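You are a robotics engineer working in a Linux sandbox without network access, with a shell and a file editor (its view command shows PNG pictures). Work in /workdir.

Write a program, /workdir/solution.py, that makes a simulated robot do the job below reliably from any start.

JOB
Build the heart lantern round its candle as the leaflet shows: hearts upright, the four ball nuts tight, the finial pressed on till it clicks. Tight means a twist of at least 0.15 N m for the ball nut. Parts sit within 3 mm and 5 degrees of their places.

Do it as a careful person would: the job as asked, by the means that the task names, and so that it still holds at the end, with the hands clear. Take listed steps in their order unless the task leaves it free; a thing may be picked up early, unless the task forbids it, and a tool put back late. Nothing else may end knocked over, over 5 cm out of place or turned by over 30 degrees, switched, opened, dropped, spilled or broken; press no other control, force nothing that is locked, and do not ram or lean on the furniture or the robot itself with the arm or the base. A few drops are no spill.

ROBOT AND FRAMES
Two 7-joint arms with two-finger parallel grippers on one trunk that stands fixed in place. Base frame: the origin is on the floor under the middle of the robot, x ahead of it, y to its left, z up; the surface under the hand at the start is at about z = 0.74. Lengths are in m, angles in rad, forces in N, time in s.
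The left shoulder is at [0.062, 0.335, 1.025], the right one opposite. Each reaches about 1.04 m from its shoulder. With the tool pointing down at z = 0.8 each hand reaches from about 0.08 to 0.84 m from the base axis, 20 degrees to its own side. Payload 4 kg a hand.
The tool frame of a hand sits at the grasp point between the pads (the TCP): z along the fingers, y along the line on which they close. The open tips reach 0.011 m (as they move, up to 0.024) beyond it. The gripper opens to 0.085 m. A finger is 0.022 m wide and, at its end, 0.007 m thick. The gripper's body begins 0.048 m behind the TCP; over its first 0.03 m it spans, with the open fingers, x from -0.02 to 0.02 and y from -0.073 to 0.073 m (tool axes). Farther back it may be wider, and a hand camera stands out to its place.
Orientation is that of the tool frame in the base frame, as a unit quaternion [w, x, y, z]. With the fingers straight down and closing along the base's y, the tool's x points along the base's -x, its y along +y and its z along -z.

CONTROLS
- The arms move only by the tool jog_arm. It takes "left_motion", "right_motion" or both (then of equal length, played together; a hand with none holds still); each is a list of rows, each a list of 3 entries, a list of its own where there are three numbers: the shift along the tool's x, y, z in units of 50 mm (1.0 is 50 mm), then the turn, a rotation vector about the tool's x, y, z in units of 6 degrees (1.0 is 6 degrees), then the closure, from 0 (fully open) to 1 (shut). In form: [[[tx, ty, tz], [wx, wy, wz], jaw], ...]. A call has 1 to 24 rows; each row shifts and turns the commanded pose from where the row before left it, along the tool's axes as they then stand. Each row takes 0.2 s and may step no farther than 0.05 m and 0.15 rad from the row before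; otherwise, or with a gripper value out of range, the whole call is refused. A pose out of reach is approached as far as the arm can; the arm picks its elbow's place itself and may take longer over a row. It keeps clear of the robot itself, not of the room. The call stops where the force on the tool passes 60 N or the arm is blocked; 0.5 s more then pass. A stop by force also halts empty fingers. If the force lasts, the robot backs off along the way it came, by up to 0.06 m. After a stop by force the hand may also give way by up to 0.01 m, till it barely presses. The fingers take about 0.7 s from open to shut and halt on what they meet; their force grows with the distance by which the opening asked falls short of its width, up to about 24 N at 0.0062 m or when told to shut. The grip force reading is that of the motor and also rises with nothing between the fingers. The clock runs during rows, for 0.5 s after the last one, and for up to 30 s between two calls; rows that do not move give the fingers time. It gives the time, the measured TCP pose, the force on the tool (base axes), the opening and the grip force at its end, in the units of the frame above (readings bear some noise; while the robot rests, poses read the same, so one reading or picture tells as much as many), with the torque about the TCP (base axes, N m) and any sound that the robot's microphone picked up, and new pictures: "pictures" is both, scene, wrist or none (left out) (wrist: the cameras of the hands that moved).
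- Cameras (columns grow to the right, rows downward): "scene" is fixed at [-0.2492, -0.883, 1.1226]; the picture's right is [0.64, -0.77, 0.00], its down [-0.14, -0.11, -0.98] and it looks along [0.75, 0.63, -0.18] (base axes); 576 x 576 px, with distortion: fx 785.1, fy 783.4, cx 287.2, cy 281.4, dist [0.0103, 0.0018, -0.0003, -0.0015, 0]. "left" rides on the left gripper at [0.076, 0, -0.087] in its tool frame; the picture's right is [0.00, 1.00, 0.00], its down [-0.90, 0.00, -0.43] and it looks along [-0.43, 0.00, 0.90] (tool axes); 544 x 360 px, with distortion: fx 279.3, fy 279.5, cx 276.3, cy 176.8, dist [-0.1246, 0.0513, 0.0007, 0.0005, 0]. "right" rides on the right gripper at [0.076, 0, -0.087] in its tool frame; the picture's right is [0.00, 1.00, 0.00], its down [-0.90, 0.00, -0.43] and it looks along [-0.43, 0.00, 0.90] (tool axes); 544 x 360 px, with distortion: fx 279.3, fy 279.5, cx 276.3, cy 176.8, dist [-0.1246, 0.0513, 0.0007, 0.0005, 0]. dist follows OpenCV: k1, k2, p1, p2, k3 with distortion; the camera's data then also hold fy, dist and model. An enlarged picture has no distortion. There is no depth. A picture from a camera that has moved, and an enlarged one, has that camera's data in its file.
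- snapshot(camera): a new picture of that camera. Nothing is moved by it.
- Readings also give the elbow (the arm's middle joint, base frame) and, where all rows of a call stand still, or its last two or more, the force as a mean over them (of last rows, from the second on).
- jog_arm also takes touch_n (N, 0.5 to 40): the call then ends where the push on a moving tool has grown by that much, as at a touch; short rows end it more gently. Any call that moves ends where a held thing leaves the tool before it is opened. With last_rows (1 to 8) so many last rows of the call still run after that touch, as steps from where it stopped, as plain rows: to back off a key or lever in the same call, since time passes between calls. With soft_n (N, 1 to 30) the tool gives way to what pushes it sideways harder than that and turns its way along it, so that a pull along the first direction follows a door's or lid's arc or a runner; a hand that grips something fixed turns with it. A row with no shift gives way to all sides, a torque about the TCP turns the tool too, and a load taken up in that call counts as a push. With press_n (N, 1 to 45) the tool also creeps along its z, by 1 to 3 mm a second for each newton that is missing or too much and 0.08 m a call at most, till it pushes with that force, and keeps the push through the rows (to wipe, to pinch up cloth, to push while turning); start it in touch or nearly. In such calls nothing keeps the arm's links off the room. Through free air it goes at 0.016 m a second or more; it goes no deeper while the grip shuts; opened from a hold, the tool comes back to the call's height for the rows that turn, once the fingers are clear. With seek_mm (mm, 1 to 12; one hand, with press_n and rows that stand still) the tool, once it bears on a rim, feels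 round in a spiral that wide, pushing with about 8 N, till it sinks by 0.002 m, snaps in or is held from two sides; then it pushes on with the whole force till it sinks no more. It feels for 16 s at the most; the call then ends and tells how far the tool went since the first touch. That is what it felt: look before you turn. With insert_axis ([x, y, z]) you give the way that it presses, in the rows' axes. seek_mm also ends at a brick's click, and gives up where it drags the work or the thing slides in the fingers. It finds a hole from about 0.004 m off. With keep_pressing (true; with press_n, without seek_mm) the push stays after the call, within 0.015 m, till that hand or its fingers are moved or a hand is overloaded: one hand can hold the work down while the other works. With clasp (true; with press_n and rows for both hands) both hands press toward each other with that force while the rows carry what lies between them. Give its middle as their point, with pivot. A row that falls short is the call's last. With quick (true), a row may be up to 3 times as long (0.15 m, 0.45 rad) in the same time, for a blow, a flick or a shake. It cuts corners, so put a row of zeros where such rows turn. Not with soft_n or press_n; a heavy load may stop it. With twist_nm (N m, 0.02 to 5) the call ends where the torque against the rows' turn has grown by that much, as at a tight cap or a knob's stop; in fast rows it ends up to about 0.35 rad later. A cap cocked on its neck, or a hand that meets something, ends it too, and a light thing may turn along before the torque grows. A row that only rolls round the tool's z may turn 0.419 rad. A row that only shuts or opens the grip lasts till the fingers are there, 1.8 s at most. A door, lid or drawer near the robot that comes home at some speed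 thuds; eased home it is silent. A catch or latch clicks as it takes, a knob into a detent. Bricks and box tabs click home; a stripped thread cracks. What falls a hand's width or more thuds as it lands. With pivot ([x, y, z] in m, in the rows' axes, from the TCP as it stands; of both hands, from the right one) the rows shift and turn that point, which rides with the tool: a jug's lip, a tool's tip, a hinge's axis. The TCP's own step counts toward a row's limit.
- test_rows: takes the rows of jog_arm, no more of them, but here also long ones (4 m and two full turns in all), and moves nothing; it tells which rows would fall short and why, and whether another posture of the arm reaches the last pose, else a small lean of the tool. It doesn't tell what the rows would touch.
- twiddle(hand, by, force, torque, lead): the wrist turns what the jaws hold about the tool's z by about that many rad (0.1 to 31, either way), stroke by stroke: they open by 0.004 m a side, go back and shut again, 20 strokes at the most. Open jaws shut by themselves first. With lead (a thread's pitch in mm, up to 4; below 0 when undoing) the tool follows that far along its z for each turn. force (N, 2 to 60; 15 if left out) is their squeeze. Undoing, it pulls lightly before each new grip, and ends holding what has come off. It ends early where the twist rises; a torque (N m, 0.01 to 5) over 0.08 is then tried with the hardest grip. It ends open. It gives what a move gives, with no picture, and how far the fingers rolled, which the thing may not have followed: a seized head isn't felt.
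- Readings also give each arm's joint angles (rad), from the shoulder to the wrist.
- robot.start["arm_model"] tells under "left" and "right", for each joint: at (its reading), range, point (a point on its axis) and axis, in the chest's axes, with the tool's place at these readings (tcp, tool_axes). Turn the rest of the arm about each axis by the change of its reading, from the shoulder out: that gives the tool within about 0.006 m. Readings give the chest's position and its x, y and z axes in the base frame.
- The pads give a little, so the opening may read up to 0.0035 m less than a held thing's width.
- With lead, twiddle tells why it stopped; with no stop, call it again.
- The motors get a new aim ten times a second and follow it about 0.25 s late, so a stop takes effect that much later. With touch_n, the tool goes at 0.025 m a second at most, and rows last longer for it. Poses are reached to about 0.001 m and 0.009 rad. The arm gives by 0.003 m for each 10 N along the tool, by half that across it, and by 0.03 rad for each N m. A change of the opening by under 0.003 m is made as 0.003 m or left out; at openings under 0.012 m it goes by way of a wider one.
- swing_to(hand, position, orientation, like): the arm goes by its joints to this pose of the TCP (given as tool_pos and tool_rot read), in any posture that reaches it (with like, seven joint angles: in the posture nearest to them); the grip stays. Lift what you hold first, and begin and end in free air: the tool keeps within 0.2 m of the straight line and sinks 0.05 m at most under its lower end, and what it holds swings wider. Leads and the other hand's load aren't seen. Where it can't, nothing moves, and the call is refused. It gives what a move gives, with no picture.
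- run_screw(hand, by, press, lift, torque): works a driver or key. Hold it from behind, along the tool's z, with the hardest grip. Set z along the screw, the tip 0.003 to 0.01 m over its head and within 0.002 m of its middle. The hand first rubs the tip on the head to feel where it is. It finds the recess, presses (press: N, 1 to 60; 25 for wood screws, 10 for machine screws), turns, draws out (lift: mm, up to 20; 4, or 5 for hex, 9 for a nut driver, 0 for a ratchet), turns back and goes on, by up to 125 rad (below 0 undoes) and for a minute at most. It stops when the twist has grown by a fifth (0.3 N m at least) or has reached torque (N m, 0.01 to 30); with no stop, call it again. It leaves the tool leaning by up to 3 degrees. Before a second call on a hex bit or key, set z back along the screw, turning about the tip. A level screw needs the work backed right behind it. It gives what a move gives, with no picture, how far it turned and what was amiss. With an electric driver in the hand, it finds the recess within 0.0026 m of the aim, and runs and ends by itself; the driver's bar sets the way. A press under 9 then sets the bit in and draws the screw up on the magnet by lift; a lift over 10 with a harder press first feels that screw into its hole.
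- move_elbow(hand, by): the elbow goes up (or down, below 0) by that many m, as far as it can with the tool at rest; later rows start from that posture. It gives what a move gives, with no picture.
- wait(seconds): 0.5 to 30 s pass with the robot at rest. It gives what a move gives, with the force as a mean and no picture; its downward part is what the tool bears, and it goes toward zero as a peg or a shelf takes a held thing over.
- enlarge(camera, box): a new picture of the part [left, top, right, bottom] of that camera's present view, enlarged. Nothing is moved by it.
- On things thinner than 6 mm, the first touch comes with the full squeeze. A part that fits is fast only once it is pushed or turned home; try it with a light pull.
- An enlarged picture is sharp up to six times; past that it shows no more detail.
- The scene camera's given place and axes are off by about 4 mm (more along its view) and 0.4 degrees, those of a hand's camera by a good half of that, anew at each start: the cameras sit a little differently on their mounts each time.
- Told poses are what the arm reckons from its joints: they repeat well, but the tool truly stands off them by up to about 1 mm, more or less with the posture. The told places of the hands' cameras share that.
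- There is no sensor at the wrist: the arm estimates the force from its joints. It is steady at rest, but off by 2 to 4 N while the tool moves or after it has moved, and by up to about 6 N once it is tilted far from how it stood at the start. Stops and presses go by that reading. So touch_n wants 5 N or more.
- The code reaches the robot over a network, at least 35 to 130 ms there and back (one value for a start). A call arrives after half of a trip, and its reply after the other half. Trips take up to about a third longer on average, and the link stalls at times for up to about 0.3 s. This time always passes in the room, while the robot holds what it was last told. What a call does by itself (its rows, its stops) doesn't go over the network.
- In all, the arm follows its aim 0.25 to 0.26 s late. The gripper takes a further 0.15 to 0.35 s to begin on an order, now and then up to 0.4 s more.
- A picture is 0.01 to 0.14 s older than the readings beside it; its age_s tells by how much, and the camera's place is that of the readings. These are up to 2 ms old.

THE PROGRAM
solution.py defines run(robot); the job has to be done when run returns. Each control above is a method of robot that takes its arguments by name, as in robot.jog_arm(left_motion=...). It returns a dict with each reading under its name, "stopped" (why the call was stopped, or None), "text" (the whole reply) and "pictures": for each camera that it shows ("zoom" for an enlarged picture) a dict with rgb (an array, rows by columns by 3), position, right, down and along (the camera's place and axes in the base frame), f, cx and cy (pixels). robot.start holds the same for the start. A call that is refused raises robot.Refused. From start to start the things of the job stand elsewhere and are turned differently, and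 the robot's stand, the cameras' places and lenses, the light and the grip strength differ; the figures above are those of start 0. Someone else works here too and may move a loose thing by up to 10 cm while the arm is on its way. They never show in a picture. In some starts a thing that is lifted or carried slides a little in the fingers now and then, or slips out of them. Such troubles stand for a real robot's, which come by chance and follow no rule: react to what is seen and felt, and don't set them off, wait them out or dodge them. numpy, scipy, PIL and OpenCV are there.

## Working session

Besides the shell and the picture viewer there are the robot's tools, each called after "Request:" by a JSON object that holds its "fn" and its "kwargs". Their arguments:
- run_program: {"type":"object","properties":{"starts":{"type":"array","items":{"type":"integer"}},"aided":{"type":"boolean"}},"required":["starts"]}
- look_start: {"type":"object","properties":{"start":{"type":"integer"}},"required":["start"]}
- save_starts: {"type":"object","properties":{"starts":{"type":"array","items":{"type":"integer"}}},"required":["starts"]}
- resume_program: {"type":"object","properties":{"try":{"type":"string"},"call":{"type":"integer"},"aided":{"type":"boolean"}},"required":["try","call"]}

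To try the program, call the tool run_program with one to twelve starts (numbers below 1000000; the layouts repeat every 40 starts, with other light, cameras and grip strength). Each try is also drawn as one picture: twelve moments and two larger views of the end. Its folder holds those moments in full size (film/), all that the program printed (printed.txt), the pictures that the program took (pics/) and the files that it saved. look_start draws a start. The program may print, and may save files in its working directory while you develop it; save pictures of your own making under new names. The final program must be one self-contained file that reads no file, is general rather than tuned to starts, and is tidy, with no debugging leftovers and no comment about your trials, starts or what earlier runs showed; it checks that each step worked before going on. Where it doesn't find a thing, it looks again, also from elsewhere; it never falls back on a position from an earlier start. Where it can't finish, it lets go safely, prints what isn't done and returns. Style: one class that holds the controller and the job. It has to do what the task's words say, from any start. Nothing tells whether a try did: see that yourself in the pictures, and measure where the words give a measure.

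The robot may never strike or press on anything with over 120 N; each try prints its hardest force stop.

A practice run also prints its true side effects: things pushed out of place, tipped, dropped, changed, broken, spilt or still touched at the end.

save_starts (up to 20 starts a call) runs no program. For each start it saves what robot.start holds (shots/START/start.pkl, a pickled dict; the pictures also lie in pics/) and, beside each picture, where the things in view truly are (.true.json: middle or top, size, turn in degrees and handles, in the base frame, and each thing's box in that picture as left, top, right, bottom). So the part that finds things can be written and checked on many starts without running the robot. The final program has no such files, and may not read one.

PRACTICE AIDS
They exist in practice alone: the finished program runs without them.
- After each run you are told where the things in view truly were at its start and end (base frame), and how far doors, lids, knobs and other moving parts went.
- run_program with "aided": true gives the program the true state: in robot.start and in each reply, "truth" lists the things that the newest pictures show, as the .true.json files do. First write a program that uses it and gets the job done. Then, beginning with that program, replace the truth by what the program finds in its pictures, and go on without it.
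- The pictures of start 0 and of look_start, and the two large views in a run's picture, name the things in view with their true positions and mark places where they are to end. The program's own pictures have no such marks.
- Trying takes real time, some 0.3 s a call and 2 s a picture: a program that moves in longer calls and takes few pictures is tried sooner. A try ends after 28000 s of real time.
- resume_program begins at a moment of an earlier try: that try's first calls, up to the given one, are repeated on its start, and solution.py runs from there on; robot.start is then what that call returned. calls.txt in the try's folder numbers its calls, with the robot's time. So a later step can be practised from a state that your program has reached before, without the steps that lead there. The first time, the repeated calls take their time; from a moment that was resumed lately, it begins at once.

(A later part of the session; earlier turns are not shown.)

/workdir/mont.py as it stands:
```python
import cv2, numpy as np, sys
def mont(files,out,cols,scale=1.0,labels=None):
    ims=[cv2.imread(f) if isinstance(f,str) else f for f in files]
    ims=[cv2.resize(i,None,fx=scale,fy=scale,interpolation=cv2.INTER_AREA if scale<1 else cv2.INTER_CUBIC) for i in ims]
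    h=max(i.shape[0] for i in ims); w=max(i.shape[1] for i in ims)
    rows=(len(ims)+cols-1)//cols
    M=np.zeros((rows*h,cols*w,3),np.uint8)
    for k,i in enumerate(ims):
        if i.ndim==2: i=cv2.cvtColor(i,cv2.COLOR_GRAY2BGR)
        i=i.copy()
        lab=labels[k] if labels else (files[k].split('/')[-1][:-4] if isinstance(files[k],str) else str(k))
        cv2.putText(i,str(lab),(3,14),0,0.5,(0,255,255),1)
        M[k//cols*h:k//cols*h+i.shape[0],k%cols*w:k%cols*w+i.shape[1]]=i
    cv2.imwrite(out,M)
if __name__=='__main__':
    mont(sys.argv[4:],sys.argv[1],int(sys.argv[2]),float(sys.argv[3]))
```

View /workdir/v/m.png

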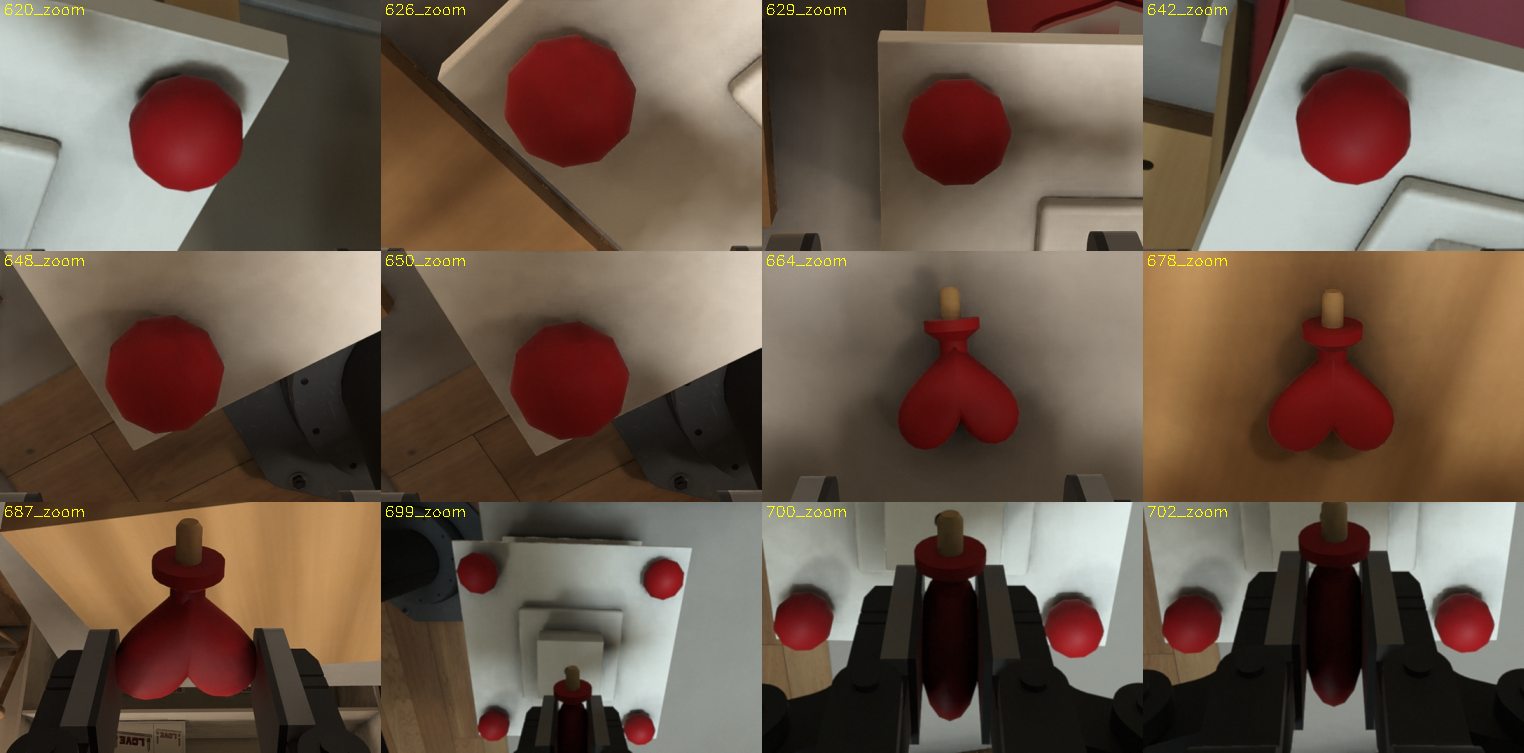

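```bash
cd /workdir && python3 mont.py v/m.png 4 0.7 $(ls runs/058_start400/pics/*.png | tail -4) $(ls runs/058_start401/pics/*.png | tail -4)  $(ls runs/058_start419/pics/*.png | tail -4); sed -n 1,110p src/20_kit.py
```

```text
# ---------------------------------------------------------------- the kit (mm)
# A part's origin is the middle of its foot; a nut's is the middle of its ball, and the
# finial's lies between its lobes. A post's grooves face its +x and +y, a panel's front its -y.

CORNERS = [(-55, -55), (55, -55), (55, 55), (-55, 55)]
PANELS = ("red panel", "pink panel")
PANEL = [block((-50.5, 50.5), (-2, 2), (0, 128))]
SOLIDS = {
    "leaflet": [block((-3, 40), (-215, 215), (0, 303))],
    "post rack": [block((-140, 140), (-115, 115), (0, 15))],
    "panel rack": [block((-150, 150), (-125, 125), (0, 30))],
    "base": [pillar(72, (0, 18))],
    "cup": [pillar(27, (0, 29), True)],
    "candle": [pillar(20, (0, 70), True), pillar(5, (70, 89), True)],
    "post": [pillar(5, (0, 12)), pillar(9, (12, 141)), pillar(3, (141, 156), True)],
    "red panel": PANEL,
    "pink panel": PANEL,
    "roof": [pillar(72, (0, 8)), pillar(34, (8, 14)), pillar(20, (14, 34))],
    "nut": [pillar(12, (-9, 12), True)],
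    "finial": [block((-18, 18), (-7, 7), (-20, 8)), pillar(8, (-30, -20), True),
               pillar(3, (-39, -30), True)],
}

# Outlines to be found in pictures: (clouds of points whose convex hulls make up the shape, colour,
# +1 where the inside has more of that colour, -1 where it has less, 0 where either may be).
LOBE = np.vstack([ball(1) * [8.7, 7, 11.6] @ turn([0, -25.5 * DEG, 0]) + [0.0082, 0, -0.0033], -0.0244 * UP])
FINIAL = [LOBE, LOBE * [-1, 1, 1], np.vstack([disc(8, -30), disc(8, -27), disc(4, -24)]),
          np.vstack([disc(4, -24), disc(4, -14)])]
LEAN = turn([0, 31 * DEG, 0])
POST_TOP = [corners(xs, ys, (141,)) for xs, ys in (((-9, 9), (-9, -2.6)), ((-9, -2.6), (-8.9, 9)),
                                                   ((-3, 4), (-3, 4)), ((2.6, 9), (2.6, 9)))]
PANEL_OUTLINE = ([([corners((-50.5, 50.5), (-2, 2), (6, 128))], "red", 1)]
                 + [([corners((x,), (-2, 2), (6, 128))], "red", 0) for x in (-50.5, 50.5)])
PANEL_ENDS = {side: [([corners((side * 50.5, side * 20), (-2, 2), (6, 128))], "red", 1),
                     ([corners((side * 50.5,), (-1.2, 1.2), (6,))], "red", 0),
                     ([corners((side * 50.5,), (-1.2, 1.2), (128,))], "any", 0)] for side in (-1, 1)}
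OUTLINES = {
    "table": [([corners((0, 40), (-300, 300), (0,))], "white", 1)],
    "leaflet": [([corners((0, 60), (-210, 210), (0,)) @ LEAN], "white", 1)],
    "post rack": [([corners((-140, 140), (-115, 115), (15,))], "warm", 1)],
    "panel rack": [([corners((-150, 150), (-125, 125), (30,))], "warm", 1)],
    "base": [([square(72, 18)], "white", 1), ([disc(27.6, 18)], "white", -1)]
    + [([square(5.3, 18, x, y)], "white", -1) for x, y in CORNERS],
    "roof": [([square(72, 8)], "white", 1), ([corners((-72, 72), (-72, 72), (0, 8))], "any", 0),
             ([disc(3.2, 34)], "white", -1)] + [([disc(3.6, 8, x, y)], "white", -1) for x, y in CORNERS],
    "cup": [([disc(26, 29)], "any", 0), ([disc(22, 29)], "any", 0), ([drum(27, 29)], "any", 0)],
    "candle": [([disc(19, 70)], "any", 0), ([drum(20, 70)], "any", 0)],
    "post": [(POST_TOP, "any", 0), ([corners((-9, 9), (-9, 9), (12, 141))], "any", 0)],
    "red panel": PANEL_OUTLINE,
    "pink panel": PANEL_OUTLINE,
    "stud": [([np.vstack([disc(3), disc(3, 5.5), disc(2, 7)])], "warm", 1)],
    "nut": [([ball(11.7)], "red", 1)],
    "finial": [(FINIAL, "red", 1)],
}

# Things that may fall over: how high their middle then lies and how far it is from their foot,
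# the slopes (degrees) at which to look for them, and their outlines.
LYING = {"cup": (27, 14.5), "candle": (20, 35), "post": (9, 76.5), "red panel": (2, 64), "pink panel": (2, 64)}
SLOPES = {"cup": (0, -30, -60, -85), "candle": (0, -14, 14, -35, 35, 60), "post": (0, -14, 14, -35, 35, 60, 79)}
FALLEN = {
    "cup": [([drum(27, 29)], "any", 0)],
    "post": [([corners((-9, 9), (-9, 9), (12, 141)), corners((-5, 5), (-5, 5), (0, 13)),
               np.vstack([disc(3, 140), disc(3, 156)])], "any", 0)],
    "candle": [([drum(20, 70), np.vstack([disc(2, 69), disc(4.5, 77), disc(1, 89)])], "any", 0)],
    **dict.fromkeys(PANELS, [([corners((-50.5, 50.5), (-2, 2), (0, 128))], "red", 1)]),
}

# Points near a panel's rim at which the fingertips may take it, and how wide they come.
RIM = [(x, z) for x in np.linspace(-32, 32, 5) for z in np.linspace(18, 110, 6) if abs(x) == 32 or abs(z - 64) == 46]
RIM_OPENING = 0.034

# Ways to pinch the lying finial, across its lobes, from end to end and across its collar: where, how wide, which way.
FINIAL_WAYS = ((0, 0.035, np.pi / 2), (-0.0156, 0.047, 0), (-0.0285, 0.016, np.pi / 2))

FACE_HOLDS = [downward(0.006 * UP, yaw) for yaw in (np.pi, 0)]
NUT_HOLDS = [pinch(0.009, 0.024, yaw, 0) for yaw in ALL_ROUND]

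# Points inside the hearts of the panels.
HEART = np.array([(x, 0, z) for x, z in ((-11, 6), (-7, 8), (-12, 1), (-6, 3), (-6, -4), (0, 0), (0, -5), (0, -10),
                                         (6, -4), (6, 3), (12, 1), (7, 8), (11, 6))]) * MM
HEARTS = {"red panel": 2 * HEART + 0.073 * UP,
          "pink panel": np.vstack([HEART + np.array([x, 0, z]) * MM for x, z in ((-17, 99), (17, 70), (-17, 41))])}

# How things rest on a level surface, the yaws (degrees) to try, and the least match that counts.
STANCES = {"leaflet": frame(rotation=LEAN), "nut": frame([0, 0, 0.009]),
           "finial": frame([0, 0, 0.007], turn([92.3 * DEG, 0, 0]))}
YAWS = {"leaflet": range(-24, 25, 2), "post rack": range(-30, 31, 2), "panel rack": range(-30, 31, 2),
        "base": range(-45, 45, 3), "roof": range(-45, 45, 3), "finial": range(0, 360, 10)}
MATCH = {"table": 0.15, "leaflet": 0.2, "post rack": 0.45, "panel rack": 0.45, "cup": 0.4}
UPRIGHT_YAWS = {"cup": (0,), "candle": (0,), "post": range(0, 90, 10), **dict.fromkeys(PANELS, range(0, 180, 3))}
PLAY = {"cup": (3, 3, 0, 0, 0, 0), "candle": (3, 3, 0, 0, 0, 0), "nut": (3, 3, 0, 0, 0, 0),
        "finial": (3, 3, 0, 0, 0, 6), "post": (3, 3, 0, 0, 0, 2), "red panel": (2, 2, 0, 0, 0, 1),
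        "pink panel": (2, 2, 0, 0, 0, 1)}
GIRTHS = {"base": 46.7, "cup": 54, "candle": 40, "post": 18, "red panel": 4, "pink panel": 4, "roof": 39, "nut": 24,
          "finial": (35.2, 14, 46.7)}
# How far a thing may swing (degrees), shift and sink in the fingers.
SLIDES = {"nut": (0, 3, 6), "red panel": (13, 1.2, 38), "pink panel": (13, 1.2, 38)}
COLOURS = {"white": [(0, 0.3, 0.7)], "warm": [(1, 0, -1)], "red": [(1, -1.6, 0.6)], "any": np.eye(3)}


def tipped(tilt):
    """The pose of a nut that lies on its side, its hole toward +x."""
    return frame([0, 0, 0.0113], turn([0, -tilt, 0]))


def middle_of(kind, pose):
    """The frame halfway along the body of a thing that may fall over."""
    return pose @ frame(LYING[kind][1] * MM * UP)
```

View /workdir/v/m.png

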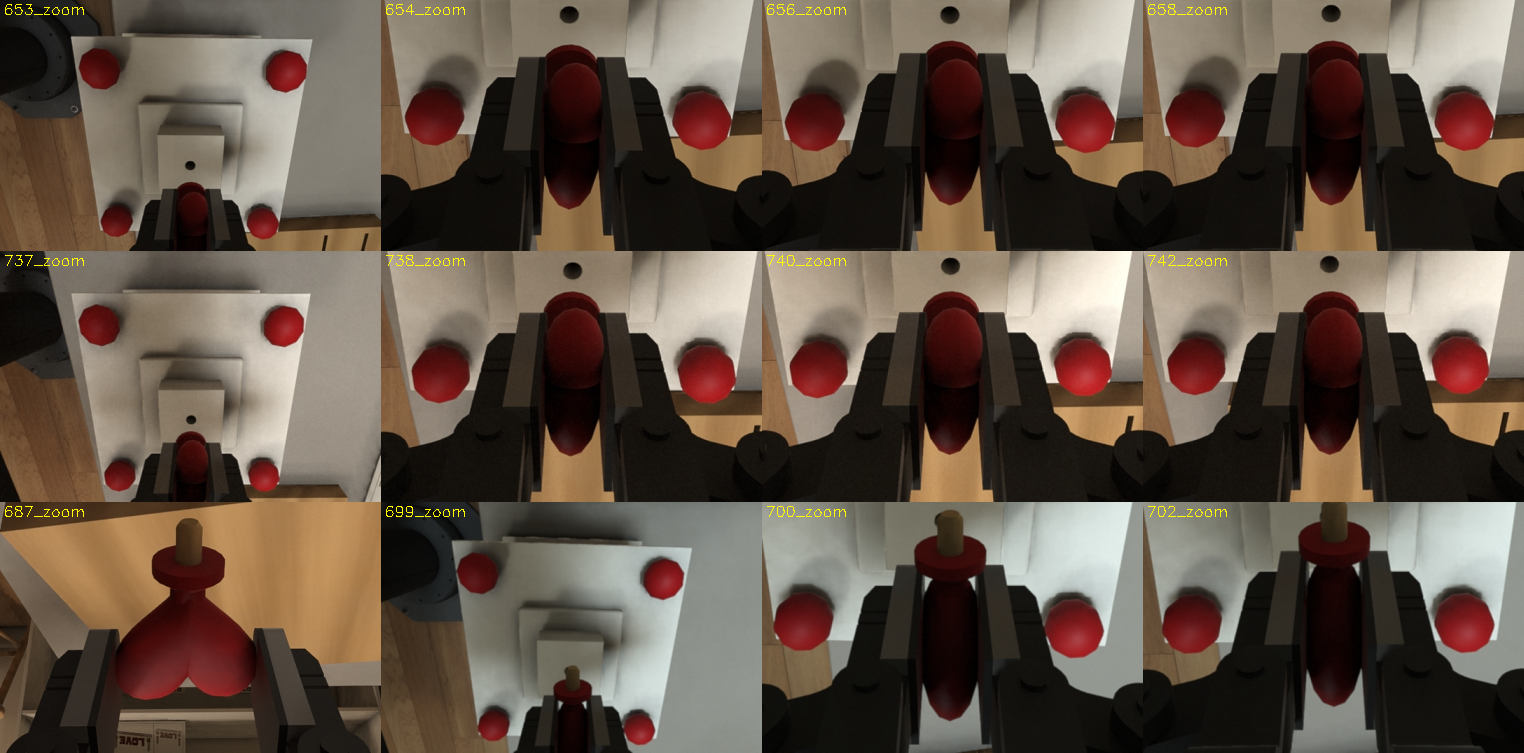

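```bash
cd /workdir && cat src/40_vision.py; cat ck.py
```

```text
    # ------------------------------------------------------------ pictures

    def view_of(self, hand, picture):
        axes = np.column_stack([picture["right"], picture["down"], picture["along"]])
        told = frame(picture["position"], Rotation.from_matrix(axes).as_matrix())
        return SimpleNamespace(
            hand=hand, rgb=np.asarray(picture["rgb"], np.float32), told=told, eye=told @ self.mount[hand],
            tool=told @ inverse(CAMERA), width=self.width(hand), layers={},
            focus=np.array([picture["f"], picture.get("fy", picture["f"])]),
            middle=np.array([picture["cx"], picture["cy"]]), bend=np.array(picture.get("dist", [0] * 5)))

    def heed(self, view):
        """A picture tells the tool's place more finely than the readings; the aim is drawn toward it."""
        hand = view.hand
        self.seen[hand] = view.tool
        self.bias[hand] = view.tool[:3, 3] - self.reading[hand + "_tool_pos"]
        shift, spin = gap(self.aim[hand], view.tool)
        self.aim[hand] = blend(self.aim[hand], view.tool, 1 if shift > 1.5 * MM or spin > DEG else 0.3)
        return view

    def look(self, hand):
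        return self.heed(self.view_of(hand, self.call("snapshot", camera=hand)["pictures"][hand]))

    def look_at(self, hand, points, margin=0.006):
        """A picture of the hand's camera, enlarged round the points."""
        whole = self.view_of(hand, self.robot.start["pictures"][hand])
        eye = self.tool(hand) @ CAMERA @ self.mount[hand]
        size = np.array(whole.rgb.shape[1::-1])
        around = np.vstack([points + margin * way for way in (*np.eye(3), *-np.eye(3))])
        pixels = np.clip(self.project(whole, around, eye), 0, size)
        half = np.clip((np.ptp(pixels, axis=0) / size).max(), 1 / 6, 1) * size / 2
        middle = np.clip((pixels.min(0) + pixels.max(0)) / 2, half, size - half)
        box = [int(round(value)) for value in (*(middle - half), *(middle + half))]
        return self.heed(self.view_of(hand, self.call("enlarge", camera=hand, box=box)["pictures"]["zoom"]))

    @staticmethod
    def project(view, points, eye=None, bent=True):
        """The pixels at which points appear, with or without the lens's distortion."""
        local = apply(inverse(view.eye if eye is None else eye), points)
        x, y = np.moveaxis(np.clip(local[..., :2] / np.maximum(local[..., 2:], MM), -3, 3), -1, 0)
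        k1, k2, p1, p2, k3 = view.bend * bent
        r2 = x * x + y * y
        gain = 1 + r2 * (k1 + r2 * (k2 + r2 * k3))
        return np.stack([x * gain + 2 * p1 * x * y + p2 * (r2 + 2 * x * x),
                         y * gain + 2 * p2 * x * y + p1 * (r2 + 2 * y * y)], -1) * view.focus + view.middle

    @staticmethod
    def layers(view, colour):
        if colour not in view.layers:
            view.layers[colour] = [cv2.GaussianBlur(view.rgb @ np.float32(mix), (0, 0), 0.9)
                                   for mix in COLOURS[colour]]
        return view.layers[colour]

    def visible(self, view, points, covers=()):
        """Which points are in the picture, behind neither the fingers nor the given solids."""
        pixels, size = self.project(view, points), np.array(view.rgb.shape[1::-1])
        seen = ((pixels > 3) & (pixels < size - 4)).all(-1)
        for solid in hand_solids(view.width)[6:] + hand_solids(view.width)[:1]:
            seen[seen] = ~shadowed(view.eye[:3, 3], points[seen], view.tool, solid, 1.5 * MM)
        for pose, solid in covers:
            seen[seen] = ~shadowed(view.eye[:3, 3], points[seen], pose, solid, 0.7 * MM)
        return seen

    # ------------------------------------------------------------ fitting outlines to pictures

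    def contour(self, view, clouds, pose, covers, spacing):
        """The points of an outline that are in view, their pixels, and the outline's direction in the picture."""
        clouds = [apply(pose, cloud) for cloud in clouds]
        points, tangents = trace(clouds, [self.project(view, cloud, bent=False) for cloud in clouds], spacing)
        seen = slice(None) if covers is None else self.visible(view, points, covers)
        pixels = self.project(view, points[seen])
        along = self.project(view, (points + tangents)[seen]) - pixels
        return points[seen], pixels, along / np.maximum(np.linalg.norm(along, axis=1), 1e-9)[:, None]

    def edges(self, view, outlines, pose, reach, covers):
        """Looks across the outlines for edges: rows of point, normal, pixel found, scale, strength."""
        rows = [np.zeros((0, 9))]
        for clouds, colour, sense in outlines:
            points, pixels, along = self.contour(view, clouds, pose, covers, 5)
            if not len(points):
                continue
            normals = along[:, ::-1] * [1, -1]
            scale = apply(inverse(view.eye), points)[:, 2] / view.focus[0]
            extent = np.ceil(max(reach / np.median(scale), 2.5))
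            steps = np.arange(-extent - 1.5, extent + 1.6, 0.5)
            across = pixels[:, None] + steps[:, None] * normals[:, None]
            profile = np.array([
                sum(map_coordinates(layer, (across + k * along[:, None]).T[::-1], order=1, mode="nearest").T
                    for k in (-1.5, 0, 1.5)) / 3 for layer in self.layers(view, colour)])
            slope, steps = profile[..., :-4] - profile[..., 4:], steps[2:-2]
            slope = (slope * sense if sense else abs(slope)).max(0)
            peaks = (slope[:, 1:-1] >= slope[:, :-2]) & (slope[:, 1:-1] > slope[:, 2:])
            liking = peaks * np.sqrt(np.maximum(slope[:, 1:-1], 0)) * np.exp(-(steps[1:-1] / extent) ** 2)
            best, row = liking.argmax(1) + 1, np.arange(len(points))
            low, top, high = (slope[row, best + k] for k in (-1, 0, 1))
            offset = steps[best] + 0.25 * np.clip((low - high) / np.minimum(low - 2 * top + high, -1e-6), -1, 1)
            rows.append(np.column_stack([apply(inverse(pose), points), normals, pixels + offset[:, None] * normals,
                                         scale, top * (liking.max(1) > 0)]))
        return np.vstack(rows)

    def fit(self, views, outlines, pose, play, pivot=None, reach=0.004, covers=(), calibrate=False):
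        """Fits outlines to pictures. play is how far (mm, degrees) the pose may be off along and about
        the pivot's axes. Gives the pose and the share of the outline in view that was found."""
        pivot = frame(pose[:3, 3]) if pivot is None else pivot
        play = np.r_[play, [2.5, 2.5, 2.5, 0.3, 0.3, 0.3] if calibrate else [0] * 6] * np.repeat([MM, DEG] * 2, 3)
        free, relative = play > 0, inverse(pivot) @ pose

        def unpack(values):
            change = np.zeros(12)
            change[free] = values * play[free]
            return pivot @ frame(change[:3], turn(change[3:6])) @ relative, frame(change[6:9], turn(change[9:]))

        def misses(values, found):
            trial, mount = unpack(values)
            return np.concatenate([
                ((self.project(view, apply(trial, rows[:, :3]), view.told @ mount if calibrate else None)
                  - rows[:, 5:7]) * rows[:, 3:5]).sum(1) * rows[:, 7] for view, rows in zip(views, found)])

        def cost(values, found, slop):
            miss = misses(values, found) / slop
            return np.r_[np.sign(miss) * np.sqrt(np.log1p(miss ** 2) * 40 * len(views) / len(miss)), values]

        values = np.zeros(free.sum())
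        for extent in np.geomspace(reach, 0.8 * MM, 5):
            rows = [self.edges(view, outlines, pose, extent, covers) for view in views]
            found = [part[part[:, 8] > 5] for part in rows]
            if sum(map(len, found)) < 8:
                return pose, 0.0
            values = least_squares(cost, values, args=(found, extent / 3), max_nfev=12).x
            pose, mount = unpack(values)
            if calibrate:
                self.mount[views[0].hand] = mount
                for view in views:
                    view.eye = view.told @ mount
        tolerance = np.maximum(0.5 * MM, 0.8 * np.concatenate([part[:, 7] for part in found]))
        return pose, np.sum(abs(misses(values, found)) < tolerance) / sum(map(len, rows))

    def edge_maps(self, view, colour, sense, shrink):
        """For each of 16 directions, where the shrunk picture has an edge that runs that way."""
        slope = steepest([cv2.resize(layer, None, fx=shrink, fy=shrink, interpolation=cv2.INTER_AREA).T
                          for layer in self.layers(view, colour)]).T
        ridge = np.maximum(abs(slope) - 0.8 * cv2.GaussianBlur(abs(slope), (0, 0), 2.5), 0)
        facing = np.sin(np.angle(slope) - np.arange(16)[:, None, None] * np.pi / 8)
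        facing = np.maximum(facing * sense if sense else abs(facing), 0)
        maps = np.float32(ridge ** 2 / (ridge ** 2 + 2.5) * facing ** 8)
        return np.array([np.pad(cv2.dilate(layer, np.ones((3, 3))) + 0.2 * layer, 1) / 1.2 for layer in maps])

    def match(self, views, outlines, poses, shifts, cell, covers=None):
        """How much of the outlines lies within a cell of an edge, in enlarged pictures: for each pose and shift."""
        shifts = np.broadcast_to(np.float32(shifts), (len(poses), *np.shape(shifts)[-2:]))
        scores, weights = np.zeros(shifts.shape[:2]), np.full((len(poses), 1), 1e-9)
        for view in views:
            pixel = np.linalg.norm(view.eye[:3, 3] - poses[0][:3, 3]) / view.focus[0]
            shrink = min(1.5 * pixel / cell, 1)
            lens = np.array([[view.focus[0], 0, view.middle[0] + 0.5], [0, view.focus[1], view.middle[1] + 0.5],
                             [0, 0, 1]]) * [[shrink], [shrink], [1]] @ view.eye[:3, :3].T
            maps = {kind: self.edge_maps(view, *kind, shrink) for kind in {outline[1:] for outline in outlines}}
            for (k, pose), (clouds, *kind) in product(enumerate(poses), outlines):
                points, _, along = self.contour(view, clouds, pose, covers, max(2.5 * cell / pixel, 6))
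                way = np.rint(np.arctan2(along[:, 1], along[:, 0]) * 8 / np.pi).astype(int) % 16
                x, y, z = np.float32(lens @ (points - view.eye[:3, 3]).T)[:, None] + np.float32(
                    lens @ shifts[k].T)[..., None]
                layers = maps[tuple(kind)]
                found = layers[way, np.int32(np.clip(y / z + 1, 0, layers.shape[1] - 1)),
                               np.int32(np.clip(x / z + 1, 0, layers.shape[2] - 1))]
                scores[k] += found.sum(1) / np.sqrt(len(points) + 1)
                weights[k] += len(points) / np.sqrt(len(points) + 1)
        return scores / weights

    def redness(self, view):
        """For each pixel: 1 where it is red, below 0 where it isn't, and 0 on the fingers and on known things."""
        field = np.where(self.layers(view, "red")[0] > 0.12 * view.rgb.sum(-1), 1, -0.5).astype(np.float32)
        known = [(thing.pose, solid) for thing in self.things for solid in SOLIDS[thing.kind]
                 if not (thing.lost or thing.kind.endswith(("rack", "base")))]
        for pose, (middle, half, _) in known + [(view.tool, solid) for solid in hand_solids(view.width)[6:]]:
            points = apply(pose, middle + lattice(*[(-1, 1)] * 3) * (half + 0.003))
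            if apply(inverse(view.eye), points)[:, 2].min() > 0.01:
                cv2.fillConvexPoly(field, cv2.convexHull(np.int32(self.project(view, points, bent=False))), 0)
        return cv2.GaussianBlur(field, (0, 0), 2)

    def fit_red_patch(self, views, place):
        """The pose, if any, near a place at which a panel covers the red that nothing else explains."""
        fields = [self.redness(view) for view in views]
        face = lattice(np.linspace(-47, 47, 10), [0], np.linspace(-61, 61, 12)) * MM

        def loss(values):
            middles, turns = values[:3].T, Rotation.from_rotvec(values[3:].T).as_matrix()
            points = middles[:, None] + face @ turns.transpose(0, 2, 1)
            height = points[..., 2] - self.surface(points)
            total = 3000 * np.maximum(-height, 0).mean(1) + 300 * np.maximum(height.min(1) - 0.006, 0)
            for view, field in zip(views, fields):
                sight = view.eye[:3, 3] - middles
                area = abs((sight * turns[:, :, 1]).sum(1)) / np.linalg.norm(sight, axis=1) ** 3
                total -= area * cv2.remap(field, np.float32(self.project(view, points)), None, cv2.INTER_LINEAR).mean(1)
            return total

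        bounds = [(at - 0.2, at + 0.2) for at in place] + [(TABLE, TABLE + 0.2)] + [(-2.2, 2.2)] * 3
        best = differential_evolution(loss, bounds, strategy="rand1bin", maxiter=250, popsize=25, tol=0.003,
                                      mutation=(0.3, 0.8), recombination=0.9, seed=0, polish=False,
                                      updating="deferred", vectorized=True)
        return [frame(best.x[:3], turn(best.x[3:])) @ frame(-0.064 * UP)] if best.fun < -0.5 else []

    def face_up(self, views, kind, pose):
        """Which way round a panel lies within its outline, by its hearts; None if they aren't seen."""
        poses = [pose @ frame(0.064 * (1 - z) * UP, np.diag([x, x * z, z])) for x in (1, -1) for z in (1, -1)]
        fields = [self.redness(view) for view in views]
        sights = apply(inverse(middle_of(kind, pose)), [view.eye[:3, 3] for view in views])
        facing = (sights[:, 1] / np.linalg.norm(sights, axis=1)) ** 4
        red = [np.average([cv2.remap(field, np.float32(self.project(view, apply(pose, HEARTS[kind])))[None], None,
                                     cv2.INTER_LINEAR).mean() for view, field in zip(views, fields)], weights=facing)
               for pose in poses]
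        return poses[np.argmin(red)] if min(red) < 0.3 else None

    def search(self, views, outlines, stance, yaws, low, high, covers=(), cell=0.002):
        """Tries outlines, posed as in stance and turned by each yaw, all over a level area.
        Gives the places, how well each matches, and the best yaw for each."""
        outlines = [([apply(stance, cloud) for cloud in clouds], *rest) for clouds, *rest in outlines
                    if rest[0] == outlines[0][1]]
        traces = [trace(clouds, [cloud[:, :2] / cell for cloud in clouds], 1) for clouds, _, _ in outlines]
        size = int(max(np.hypot(*points[:, :2].T).max() for points, _ in traces) / cell) + 2
        xs, ys = (np.arange(a - size * cell, b + size * cell, cell) for a, b in zip(low, high))
        grid = np.stack(np.meshgrid(xs, ys, [traces[0][0][:, 2].mean()], indexing="ij"), -1)[:, :, 0]
        _, colour, sense = outlines[0]
        field, weight = 0, 0
        for view in views:
            pixels = np.float32(self.project(view, grid))
            seen = cv2.resize(np.float32(self.visible(view, grid[::3, ::3], covers)), grid.shape[1::-1])
            slope = steepest([cv2.GaussianBlur(cv2.remap(layer, pixels, None, cv2.INTER_LINEAR,
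                                                         borderMode=cv2.BORDER_REPLICATE), (0, 0), 0.9)
                              for layer in self.layers(view, colour)])
            field = field + seen * abs(slope) / (abs(slope) + 4) * np.exp(1j * np.angle(slope) * (1 if sense else 2))
            weight = weight + seen
        field = field / np.maximum(weight, 1)
        scores = []
        for yaw in yaws:
            kernel = np.zeros((2 * size + 1,) * 2, complex)
            for (points, tangents), (_, _, sense) in zip(traces, outlines):
                place = (points[:, 0] + 1j * points[:, 1]) * np.exp(1j * yaw) / cell + size * (1 + 1j)
                inward = np.exp(1j * (np.arctan2(tangents[:, 1], tangents[:, 0]) + yaw + np.pi / 2))
                np.add.at(kernel, (np.rint(place.real).astype(int), np.rint(place.imag).astype(int)),
                          inward * sense if sense else inward ** 2)
            kernel /= sum(len(points) for points, _ in traces)
            scores.append(sum(cv2.matchTemplate(np.float32(part(field)), np.float32(part(kernel)), cv2.TM_CCORR)
                              for part in (np.real, np.imag)))
        return grid[size:-size, size:-size, :2], np.max(scores, 0), np.array(yaws)[np.argmax(scores, 0)]
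import pickle
from lantern import *
np.set_printoptions(suppress=True,precision=3,linewidth=200)
def load(name):
    s=LanternBuilder.__new__(LanternBuilder); s.__dict__.update(pickle.load(open('/workdir/runs/%s/ckpt_%s.pkl'%tuple(name.split('/')),'rb')))
    s.chest=frame(s.reading["chest position"],np.array(s.reading["chest axes"]).T)
    s.wall=s.fixtures[1][0][1,3]
    s.__dict__.setdefault("shunned",[]); s.__dict__.setdefault("sounds","")
    for t in s.things:
        t.__dict__.setdefault("lost",False)
        if not hasattr(t,'on'): t.on=s.one('base') if t.built else None
    return s
```

```bash
cd /workdir && cat t61.py | head -40; cat runs/058_start419/pics/700_zoom.json; ls runs | tail -60 | tr '\n' ' '; ls runs/*/ckpt_the_finial* | tail -30; cat dev.py; cat x_f.py
```

```text
"""replays the survey of final runs"""
import sys,json,glob,ck,time
from lantern import *
def brief(T): return f"({T[0,3]*1e3:.1f},{T[1,3]*1e3:.1f},{T[2,3]*1e3:.1f}) y{np.degrees(yaw_of(T)):.0f} t{np.degrees(tilt_of(T)):.0f}"
class Replay(LanternBuilder):
    def __init__(s):
        s.__dict__.update(ck.load('044_start25/the_base').__dict__); s.held={h:None for h in HANDS}; s.mount={h:np.eye(4) for h in HANDS}
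        for h in HANDS: s.reading[h+'_grip_width']=.0853
    def fit(s,*a,**k):
        o=LanternBuilder.fit(s,*a,**k); s.sh.append(float(round(o[1],2))); return o
for k in sys.argv[1:]:
    s=Replay(); fs=[f for f in sorted(glob.glob(f'runs/054_start{k}/pics/*.png')) if 'zoom' not in f and '000_' not in f]
    for n in ((5,10,15) if k=='35' else (5,)):
        views=[]; s.sh=[]
        for f in fs[:n]:
            d=json.load(open(f[:-3]+'json')); d['rgb']=cv2.imread(f)[:,:,::-1]; views.append(s.view_of(f.split('_')[-1][:-4],d))
        t0=time.time(); m=s.take_stock(views); print(k,n,m,s.sh,[brief(t.pose) for t in s.all('finial')],'%.1fs'%(time.time()-t0))
        if k=='35': print(brief(inverse(s.one('post rack').pose)@s.one('finial').pose),[brief(t.pose) for t in s.all('nut')])
{"position": [0.4933, 0.0769, 1.0802], "right": [1.0, 0.0052, -0.0025], "down": [0.0058, -0.9033, 0.429], "along": [0.0, -0.4291, -0.9033], "f": 768.8, "cx": 268.6, "cy": 21.8, "age_s": 0.042}043_start30 043_start31 044_start24 044_start25 044_start28 044_start29 046_start29 047_start29 048_start29 049_start29 050_start29 051_start29 052_start300 052_start301 052_start302 052_start303 052_start304 052_start305 052_start306 052_start307 052_start308 052_start309 052_start310 052_start311 053_start2 053_start28 053_start29 053_start7 054_start32 054_start33 054_start34 054_start35 054_start36 054_start37 054_start38 054_start39 054_start64 054_start65 054_start68 054_start69 056_start179 056_start215 056_start35 056_start36 057_start179 057_start215 057_start36 058_start400 058_start401 058_start403 058_start406 058_start409 058_start412 058_start413 058_start415 058_start416 058_start419 058_start435 058_start436 059_start419 runs/037_start172/ckpt_the_finial.pkl
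runs/037_start176/ckpt_the_finial.pkl
runs/037_start179/ckpt_the_finial.pkl
runs/038_start167/ckpt_the_finial.pkl
runs/038_start169/ckpt_the_finial.pkl
runs/038_start170/ckpt_the_finial.pkl
runs/038_start178/ckpt_the_finial.pkl
runs/038_start200/ckpt_the_finial.pkl
runs/038_start207/ckpt_the_finial.pkl
runs/038_start210/ckpt_the_finial.pkl
runs/038_start211/ckpt_the_finial.pkl
runs/038_start213/ckpt_the_finial.pkl
runs/038_start215/ckpt_the_finial.pkl
runs/038_start217/ckpt_the_finial.pkl
runs/041_start201/ckpt_the_finial.pkl
runs/041_start202/ckpt_the_finial.pkl
runs/041_start204/ckpt_the_finial.pkl
runs/041_start205/ckpt_the_finial.pkl
runs/041_start208/ckpt_the_finial.pkl
runs/041_start218/ckpt_the_finial.pkl
runs/041_start219/ckpt_the_finial.pkl
runs/041_start249/ckpt_the_finial.pkl
runs/041_start251/ckpt_the_finial.pkl
runs/041_start253/ckpt_the_finial.pkl
runs/041_start257/ckpt_the_finial.pkl
runs/052_start301/ckpt_the_finial.pkl
runs/052_start305/ckpt_the_finial.pkl
runs/052_start307/ckpt_the_finial.pkl
runs/052_start308/ckpt_the_finial.pkl
runs/056_start35/ckpt_the_finial.pkl
import pickle, time, os, sys, traceback
np.set_printoptions(suppress=True, linewidth=200)
def brief(T): return f"({T[0,3]*1e3:.1f},{T[1,3]*1e3:.1f},{T[2,3]*1e3:.1f}) y{np.degrees(yaw_of(T)):.1f} t{np.degrees(min(tilt_of(T),np.pi-tilt_of(T))):.1f}"
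class Dev(LanternBuilder):
    ncall=0; nfit=0; npic=0; verbose=True; draw=True; maxtr=14; maxt=2500
    def __init__(s,robot,resume=None):
        s.t0=time.time(); Dev.me=s
        if resume:
            s.__dict__.update(pickle.load(open('/workdir/runs/%s/ckpt_%s.pkl'%tuple(resume.split('/')),'rb'))); s.robot=robot
            robot.start['pictures']=s.pics0; s.t0=time.time(); s.npic=0; s.__dict__.setdefault('bias',{h:np.zeros(3) for h in HANDS})
            s.wall=s.fixtures[1][0][1,3]; s.chest=frame(s.reading['chest position'],np.array(s.reading['chest axes']).T); s.__dict__.setdefault('seen',dict(s.aim)); s.__dict__.setdefault('shunned',[]); s.__dict__.setdefault('sounds',''); s.ntr=0
            for t in s.things:
                if not hasattr(t,'on'): t.on=s.one('base') if t.built else None
                if not hasattr(t,'lost'): t.lost=False; t.built|=t.kind=='base' and hasattr(s,'site')
        else:
            LanternBuilder.__init__(s,robot); s.pics0=robot.start['pictures']
            s.tag='%d'%(abs(hash(tuple(robot.start['right_tool_pos'])))%1000)
    def save(s,name,quiet=False):
        d={k:v for k,v in s.__dict__.items() if k!='robot'}
        pickle.dump(d,open(f'ckpt_{name}.pkl','wb')); line=f'== CKPT {name} call {s.ncall} t {s.reading["t"]} real {time.time()-s.t0:.0f}'
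        s.log(line,not quiet)
    def log(s,line,loud=True):
        open('log.txt','a').write(line+'\n')
        if loud: print(line)
    def call(s,control,**a):
        try: r=LanternBuilder.call(s,control,**a)
        except s.robot.Refused as e: s.log(f'  REFUSED {control} {str(e)[:200]}'); raise
        s.ncall+=1
        if control in('snapshot','enlarge'): s.npic+=1; return r
        h=a.get('hand') or ('left' if 'left_motion' in a else 'right')
        ex={k:v for k,v in r.items() if k not in('text','pictures','t','stopped','truth') and not k.startswith(('left_','right_','chest','stopped')) and 'joints allow' not in k and not k.startswith(('hardest press','stops so far'))}
        opt={k:(round(v,3) if isinstance(v,float) else v) for k,v in a.items() if not k.endswith('motion') and k not in('hand','insert_axis','pivot','position','orientation','like')}
        ex={k:v for k,v in ex.items() if not(control=='move_elbow' and 'out of reach' in k)}
        loud=s.verbose is True or ex or (r['stopped'] and 'as much as was asked' not in r['stopped']) or (s.verbose and 'touch_n' in a and s.held[h])
        if control=='twiddle' and not s.verbose: loud=False
        s.log(' '.join(map(str,[f"  #{s.ncall} t{r['t']:.0f} {h[0]} {'' if control=='jog_arm' else control}",brief(s.tool(h)),'F',r[h+'_contact_force'],'Mz',r[h+'_wrist_torque'][2],'w%.1f'%(r[h+'_grip_width']*1e3),'q%.1f,%.1f'%tuple(r[h+'_joint angles'][2::4]),'E%.0f'%(1e3*(s.wall-r['left_elbow'][1])) if h=='left' and s.wall-r['left_elbow'][1]<.11 else '',opt or '',(r['stopped'] or '').replace('stopped in row','STOP').replace('the force on the tool changed by as much as was asked','touch').split('; the commanded')[0].replace(' (left hand)','').replace(' (right hand)','')[:200],ex or ''])),loud)
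        return r
    def view_of(s,hand,picture):
        v=LanternBuilder.view_of(s,hand,picture); v.n=s.ncall; v.npic=s.npic; return v
    def fit(s,views,outlines,pose,play,pivot=None,reach=0.004,covers=(),**k):
        out=LanternBuilder.fit(s,views,outlines,pose,play,pivot,reach,covers,**k); s.nfit+=1
        bare=[{k:x for k,x in vars(v).items() if k not in('rgb','layers')} for v in views]
        with open('fits.pkl','ab') as f: pickle.dump(dict(n=s.nfit,views=bare,outlines=outlines,pose=pose,play=play,pivot=pivot,reach=reach,covers=covers,out=out),f)
        who=sys._getframe(1).f_code.co_name.replace('<genexpr>','sight')
        d=inverse(frame(pose[:3,3]))@out[0]
        s.log(f'  fit{s.nfit} {who} #{s.ncall} {brief(out[0])} d {np.round(d[:3,3]*1e3,1)} q{out[1]:.2f}',s.verbose or out[1]<0.5)
        if s.draw:
            ims=[]
            for v in views[-2:]:
                im=cv2.resize(v.rgb[:,:,::-1].astype(np.uint8),None,fx=1.5,fy=1.5,interpolation=cv2.INTER_CUBIC)
                rows=s.edges(v,outlines,out[0],0.001,covers)
                for P,r in zip(s.project(v,apply(out[0],rows[:,:3])),rows):
                    ok=r[8]>5 and abs((P-r[5:7])@r[3:5])*r[7]<max(.0005,.8*r[7])
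                    cv2.circle(im,tuple(np.int32(((P+.5)*1.5-.5)*16)),12,(0,255,0) if ok else (255,0,255),-1,cv2.LINE_AA,4)
                ims.append(im[:536])
            cv2.imwrite(f'fit{s.nfit:03d}_{who}.jpg',np.hstack(ims),[1,88])
        return out
    def recover(s,thing):
        a=thing.pose; n=s.ncall; LanternBuilder.recover(s,thing); s.log(f'  RECOVERED {thing.kind} #{n}-{s.ncall} {brief(a)} -> {brief(thing.pose)}')
    def locate(s,views,kind,*a):
        out=LanternBuilder.locate(s,views,kind,*a); s.log(f'  locate {kind} {out[0]:.2f} {brief(out[1])}',s.verbose and len(views)>1); return out
    def regroup(s):
        s.ntr=getattr(s,'ntr',0)+1
        if s.ntr>s.maxtr or s.reading['t']>s.maxt: raise Stuck('dev cap')
        s.call('snapshot',camera='scene'); s.npic+=0; s.save(f'trouble{s.ntr}',quiet=True); LanternBuilder.regroup(s)
    goal=None
    def enter_grooves(s,hand,goal):
        s.goal=goal; s.log(f'  GROOVES {brief(goal)} vs base {np.round((inverse(s.one("base").pose@s.held[hand].seat)@goal)[:2,3]*1e3,2)} {np.degrees(yaw_of(inverse(s.one("base").pose@s.held[hand].seat)@goal)):.2f}',False)
        try: out=LanternBuilder.enter_grooves(s,hand,goal)
        finally: s.goal=None
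        if out is None: s.log(f'  CAUGHT #{s.ncall}'); s.scene(goal[:3,3]+.1*UP,.12)
        return out
    def look(s,hand):
        v=LanternBuilder.look(s,hand)
        if s.goal is not None:
            d=inverse(s.goal)@v.tool@s.held[hand].grip; s.log(f'  MISS {np.round(d[:3,3]*1e3,2)} rot {np.round(np.degrees(turn_of(d)),2)}',False)
        return v
    def sight(s,hand,*a,**k):
        g=s.held[hand].grip; out=LanternBuilder.sight(s,hand,*a,**k); d=gap(g,out[0])
        s.log(f'  SIGHT #{s.ncall} {s.held[hand].kind} {np.round((out[0]-g)[:3,3]*1e3,1)} {np.degrees(d[1]):.1f}deg q{out[1]:.2f}',d[0]>.005)
        return out
    def examine(s,nut):
        LanternBuilder.examine(s,nut); s.log(f'  EXAMINE #{s.ncall} {brief(nut.pose)} tilt {np.degrees(tilt_of(nut.pose)):.0f}',tilt_of(nut.pose)>.1)
    def scene(s,point,half):
        v=LanternBuilder.view_of(s,'left',s.pics0['scene']); u=s.project(v,np.array(point),v.told); r=half*v.focus[0]/apply(inverse(v.told),point)[2]
        return s.call('enlarge',camera='scene',box=[int(np.clip(x,0,576)) for x in(u[0]-r,u[1]-r,u[0]+r,u[1]+r)])
    def truth(s,name,r=None): return [t for t in (r or s.reading).get('truth',[]) if t['name'].endswith(name)]
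def _init(e,*a):
    Exception.__init__(e,*a); s=Dev.me; s.log(f'  TROUBLE #{s.ncall} {a[0]} | '+'>'.join([f.name for f in traceback.extract_stack()][:-1][-5:]))
Trouble.__init__=_init
NAMES=[x[0] for x in LanternBuilder.steps(SimpleNamespace(done=[],**dict.fromkeys('survey place_base fit_cup fit_candle fit_post fit_panel fit_roof fit_nut tighten fit_finial'.split())))]
def stretch(s,first,last):
    s.done=NAMES[:NAMES.index(first)]
    while last not in s.done:
        if s.attempt(s.advance):
            print('GAVE UP in',s.step); s.call('snapshot',camera='scene'); s.look('left'); s.look('right'); s.save('trouble'); return False
        s.save(s.step.replace(' ','_'),quiet=True)
    return True
def layout(s):
    p=np.r_[s.front,s.one('panel rack').pose[:2,3],s.one('post rack').pose[:2,3]]
    return int(np.argmin([np.linalg.norm(p-q) for q in np.load('/workdir/racks.npy')]))
def lay(s,hand,t,place,lean,height=0.004):
    """dev only: leans a thing over and lets it fall"""
    goal=s.take(hand,t,[place@frame(yaw=y) for y in ((0,np.pi) if t.kind in PANELS else QUARTERS)])
    s.carry(hand,raised(goal,.02)); s.move(hand,frame(goal[:3,3]+height*UP,turn(np.array(lean)*DEG)@goal[:3,:3])@inverse(t.grip),step=.01)
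    t.pose=s.aim[hand]@t.grip; s.release(hand,.05); t.lost=True; s.park(hand); s.call('snapshot',camera='scene')
def true(s,name):
    return [(np.round(np.array(t['centre'])*1e3,1).tolist(),t['yaw'],t.get('tilt')) for t in s.reading.get('truth',[]) if name in t['name']]
def mid(t): return brief(middle_of(t.kind,t.pose))
class Dropper(Dev):
    """dev only: lets a panel go on its way, to practise the recovery"""
    part=None
    def find_grooves(s,hand,side,seat):
        if s.part is not None:
            t=s.held[hand]; goal=s.one('base').pose@seat@frame([0,0,.182])@inverse(t.grip)
            over,across=s.route(hand,s.aim[hand],goal,s.body(.004,t)); n=max(1,round(s.part*len(across))); s.part=None
            s.move(hand,s.leaned(hand,over[0])); s.follow(hand,across[:n-1] or across[:1]); s.jaw[hand]=.6; s.follow(hand,across[n-1:n+1],rest=2)
            t.pose,t.lost,s.held[hand]=s.aim[hand]@t.grip,True,None; raise Trouble('dropped on purpose at '+brief(t.pose))
        return Dev.find_grooves(s,hand,side,seat)
def _recover(s,thing):
    a=thing.pose; n=s.ncall; LanternBuilder.recover(s,thing); f=(lambda p:brief(middle_of(thing.kind,p))) if thing.kind in LYING else brief
    s.log(f'  RECOVERED {thing.kind} #{n}-{s.ncall} {f(a)} -> {f(thing.pose)}')
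    if thing.kind in PANELS: s.scene(middle_of(thing.kind,thing.pose)[:3,3],.16); s.save(f'found{s.ncall}',quiet=True)
Dev.recover=_recover
def _rim(s,p):
    r=LanternBuilder.rim_plan(s,p)
    if r: T=p.pose@r[1]; s.log(f'  RIM #{s.ncall} {r[0]} tips {np.round(apply(r[1],.0244*UP)[::2]*1e3)} head {np.degrees(np.arctan2(T[1,2],T[0,2])):.0f} down {-np.degrees(np.arcsin(T[2,2])):.0f} lean {np.degrees(np.arcsin(abs(r[1][1,2]))):.0f}')
    return r
Dev.rim_plan=_rim
def _jaw(s,hand,w):
    out=LanternBuilder.set_jaw(s,hand,w)
    if sys._getframe(1).f_code.co_name in('lift_by_rim','walk_round'): s.scene(s.aim[hand][:3,3],.14); s.look(hand)
    return out
Dev.set_jaw=_jaw
def _walk(s,hand):
    p=s.held[hand]; s.scene(s.aim[hand][:3,3],.16); LanternBuilder.walk_round(s,hand); s.log(f'  STOOD #{s.ncall} {mid(p)} hold {np.round(inverse(p.grip)[:3,3]*1e3,1)}')
Dev.walk_round=_walk
def run(robot):
    s=Dev(robot); s.verbose=False; s.maxt=1500
    if not stretch(s,'finding the parts','finding the parts'): return
    t=s.one('finial'); print('FINIAL',brief(t.pose))
    if pegged('finial',t.pose):
        s.recover(t); print('IN RACK',brief(inverse(s.one('post rack').pose)@t.pose))
        if not stretch(s,'the base','the base'): return
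        roof=s.one('roof'); base=s.one('base')
        # practise on the roof alone: it is laid on the base
        def go():
            s.use('right'); goal=s.take('right',roof,[base.pose@frame([0,0,.018])]); s.set_down('right',goal)
        print(s.attempt(go)); s.step='the roof'; base.pose=raised(base.pose,-.13); s.build_in(roof,frame([0,0,.148]))
        s.verbose=True; print(stretch(s,'the finial','the finial')); s.verbose=False
    else:
        def go(way,lean,flip):
            middle,width,yaw=FINIAL_WAYS[way]
            def hold(pose): return frame(middle*UP)@frame(rotation=pose[:3,:3].T)@pinch(.008,width,yaw_of(pose)+yaw+flip,lean*DEG)
            holds=[hold(STANCES['finial'])]
            s.stage(t,STANCES['finial'],holds,.6); n=s.ncall; a=t.pose
            s.take('left',t,[t.pose],holds); g=t.grip; w=s.width('left'); g2,q=s.sight('left')
            print('TOOK',way,lean,round(flip),'calls',s.ncall-n,'w',w,'slid',np.round((g2-g)[:3,3]*1e3,1),'q%.2f'%q); s.set_down('left',t.pose)
        s.site=s.one('base').pose
        print('ASIDE',s.attempt(lambda:s.put_aside(t)),s.ncall)
        for a in ((0,-18,np.pi),(0,-24,np.pi),(0,-12,np.pi),(0,-36,np.pi),(2,-18,np.pi),(0,-18,0),(0,-30,0),(1,-18,0)):
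            if time.time()-s.t0<750: s.attempt(lambda:go(*a))
    s.attempt(s.withdraw); s.save('end')
```

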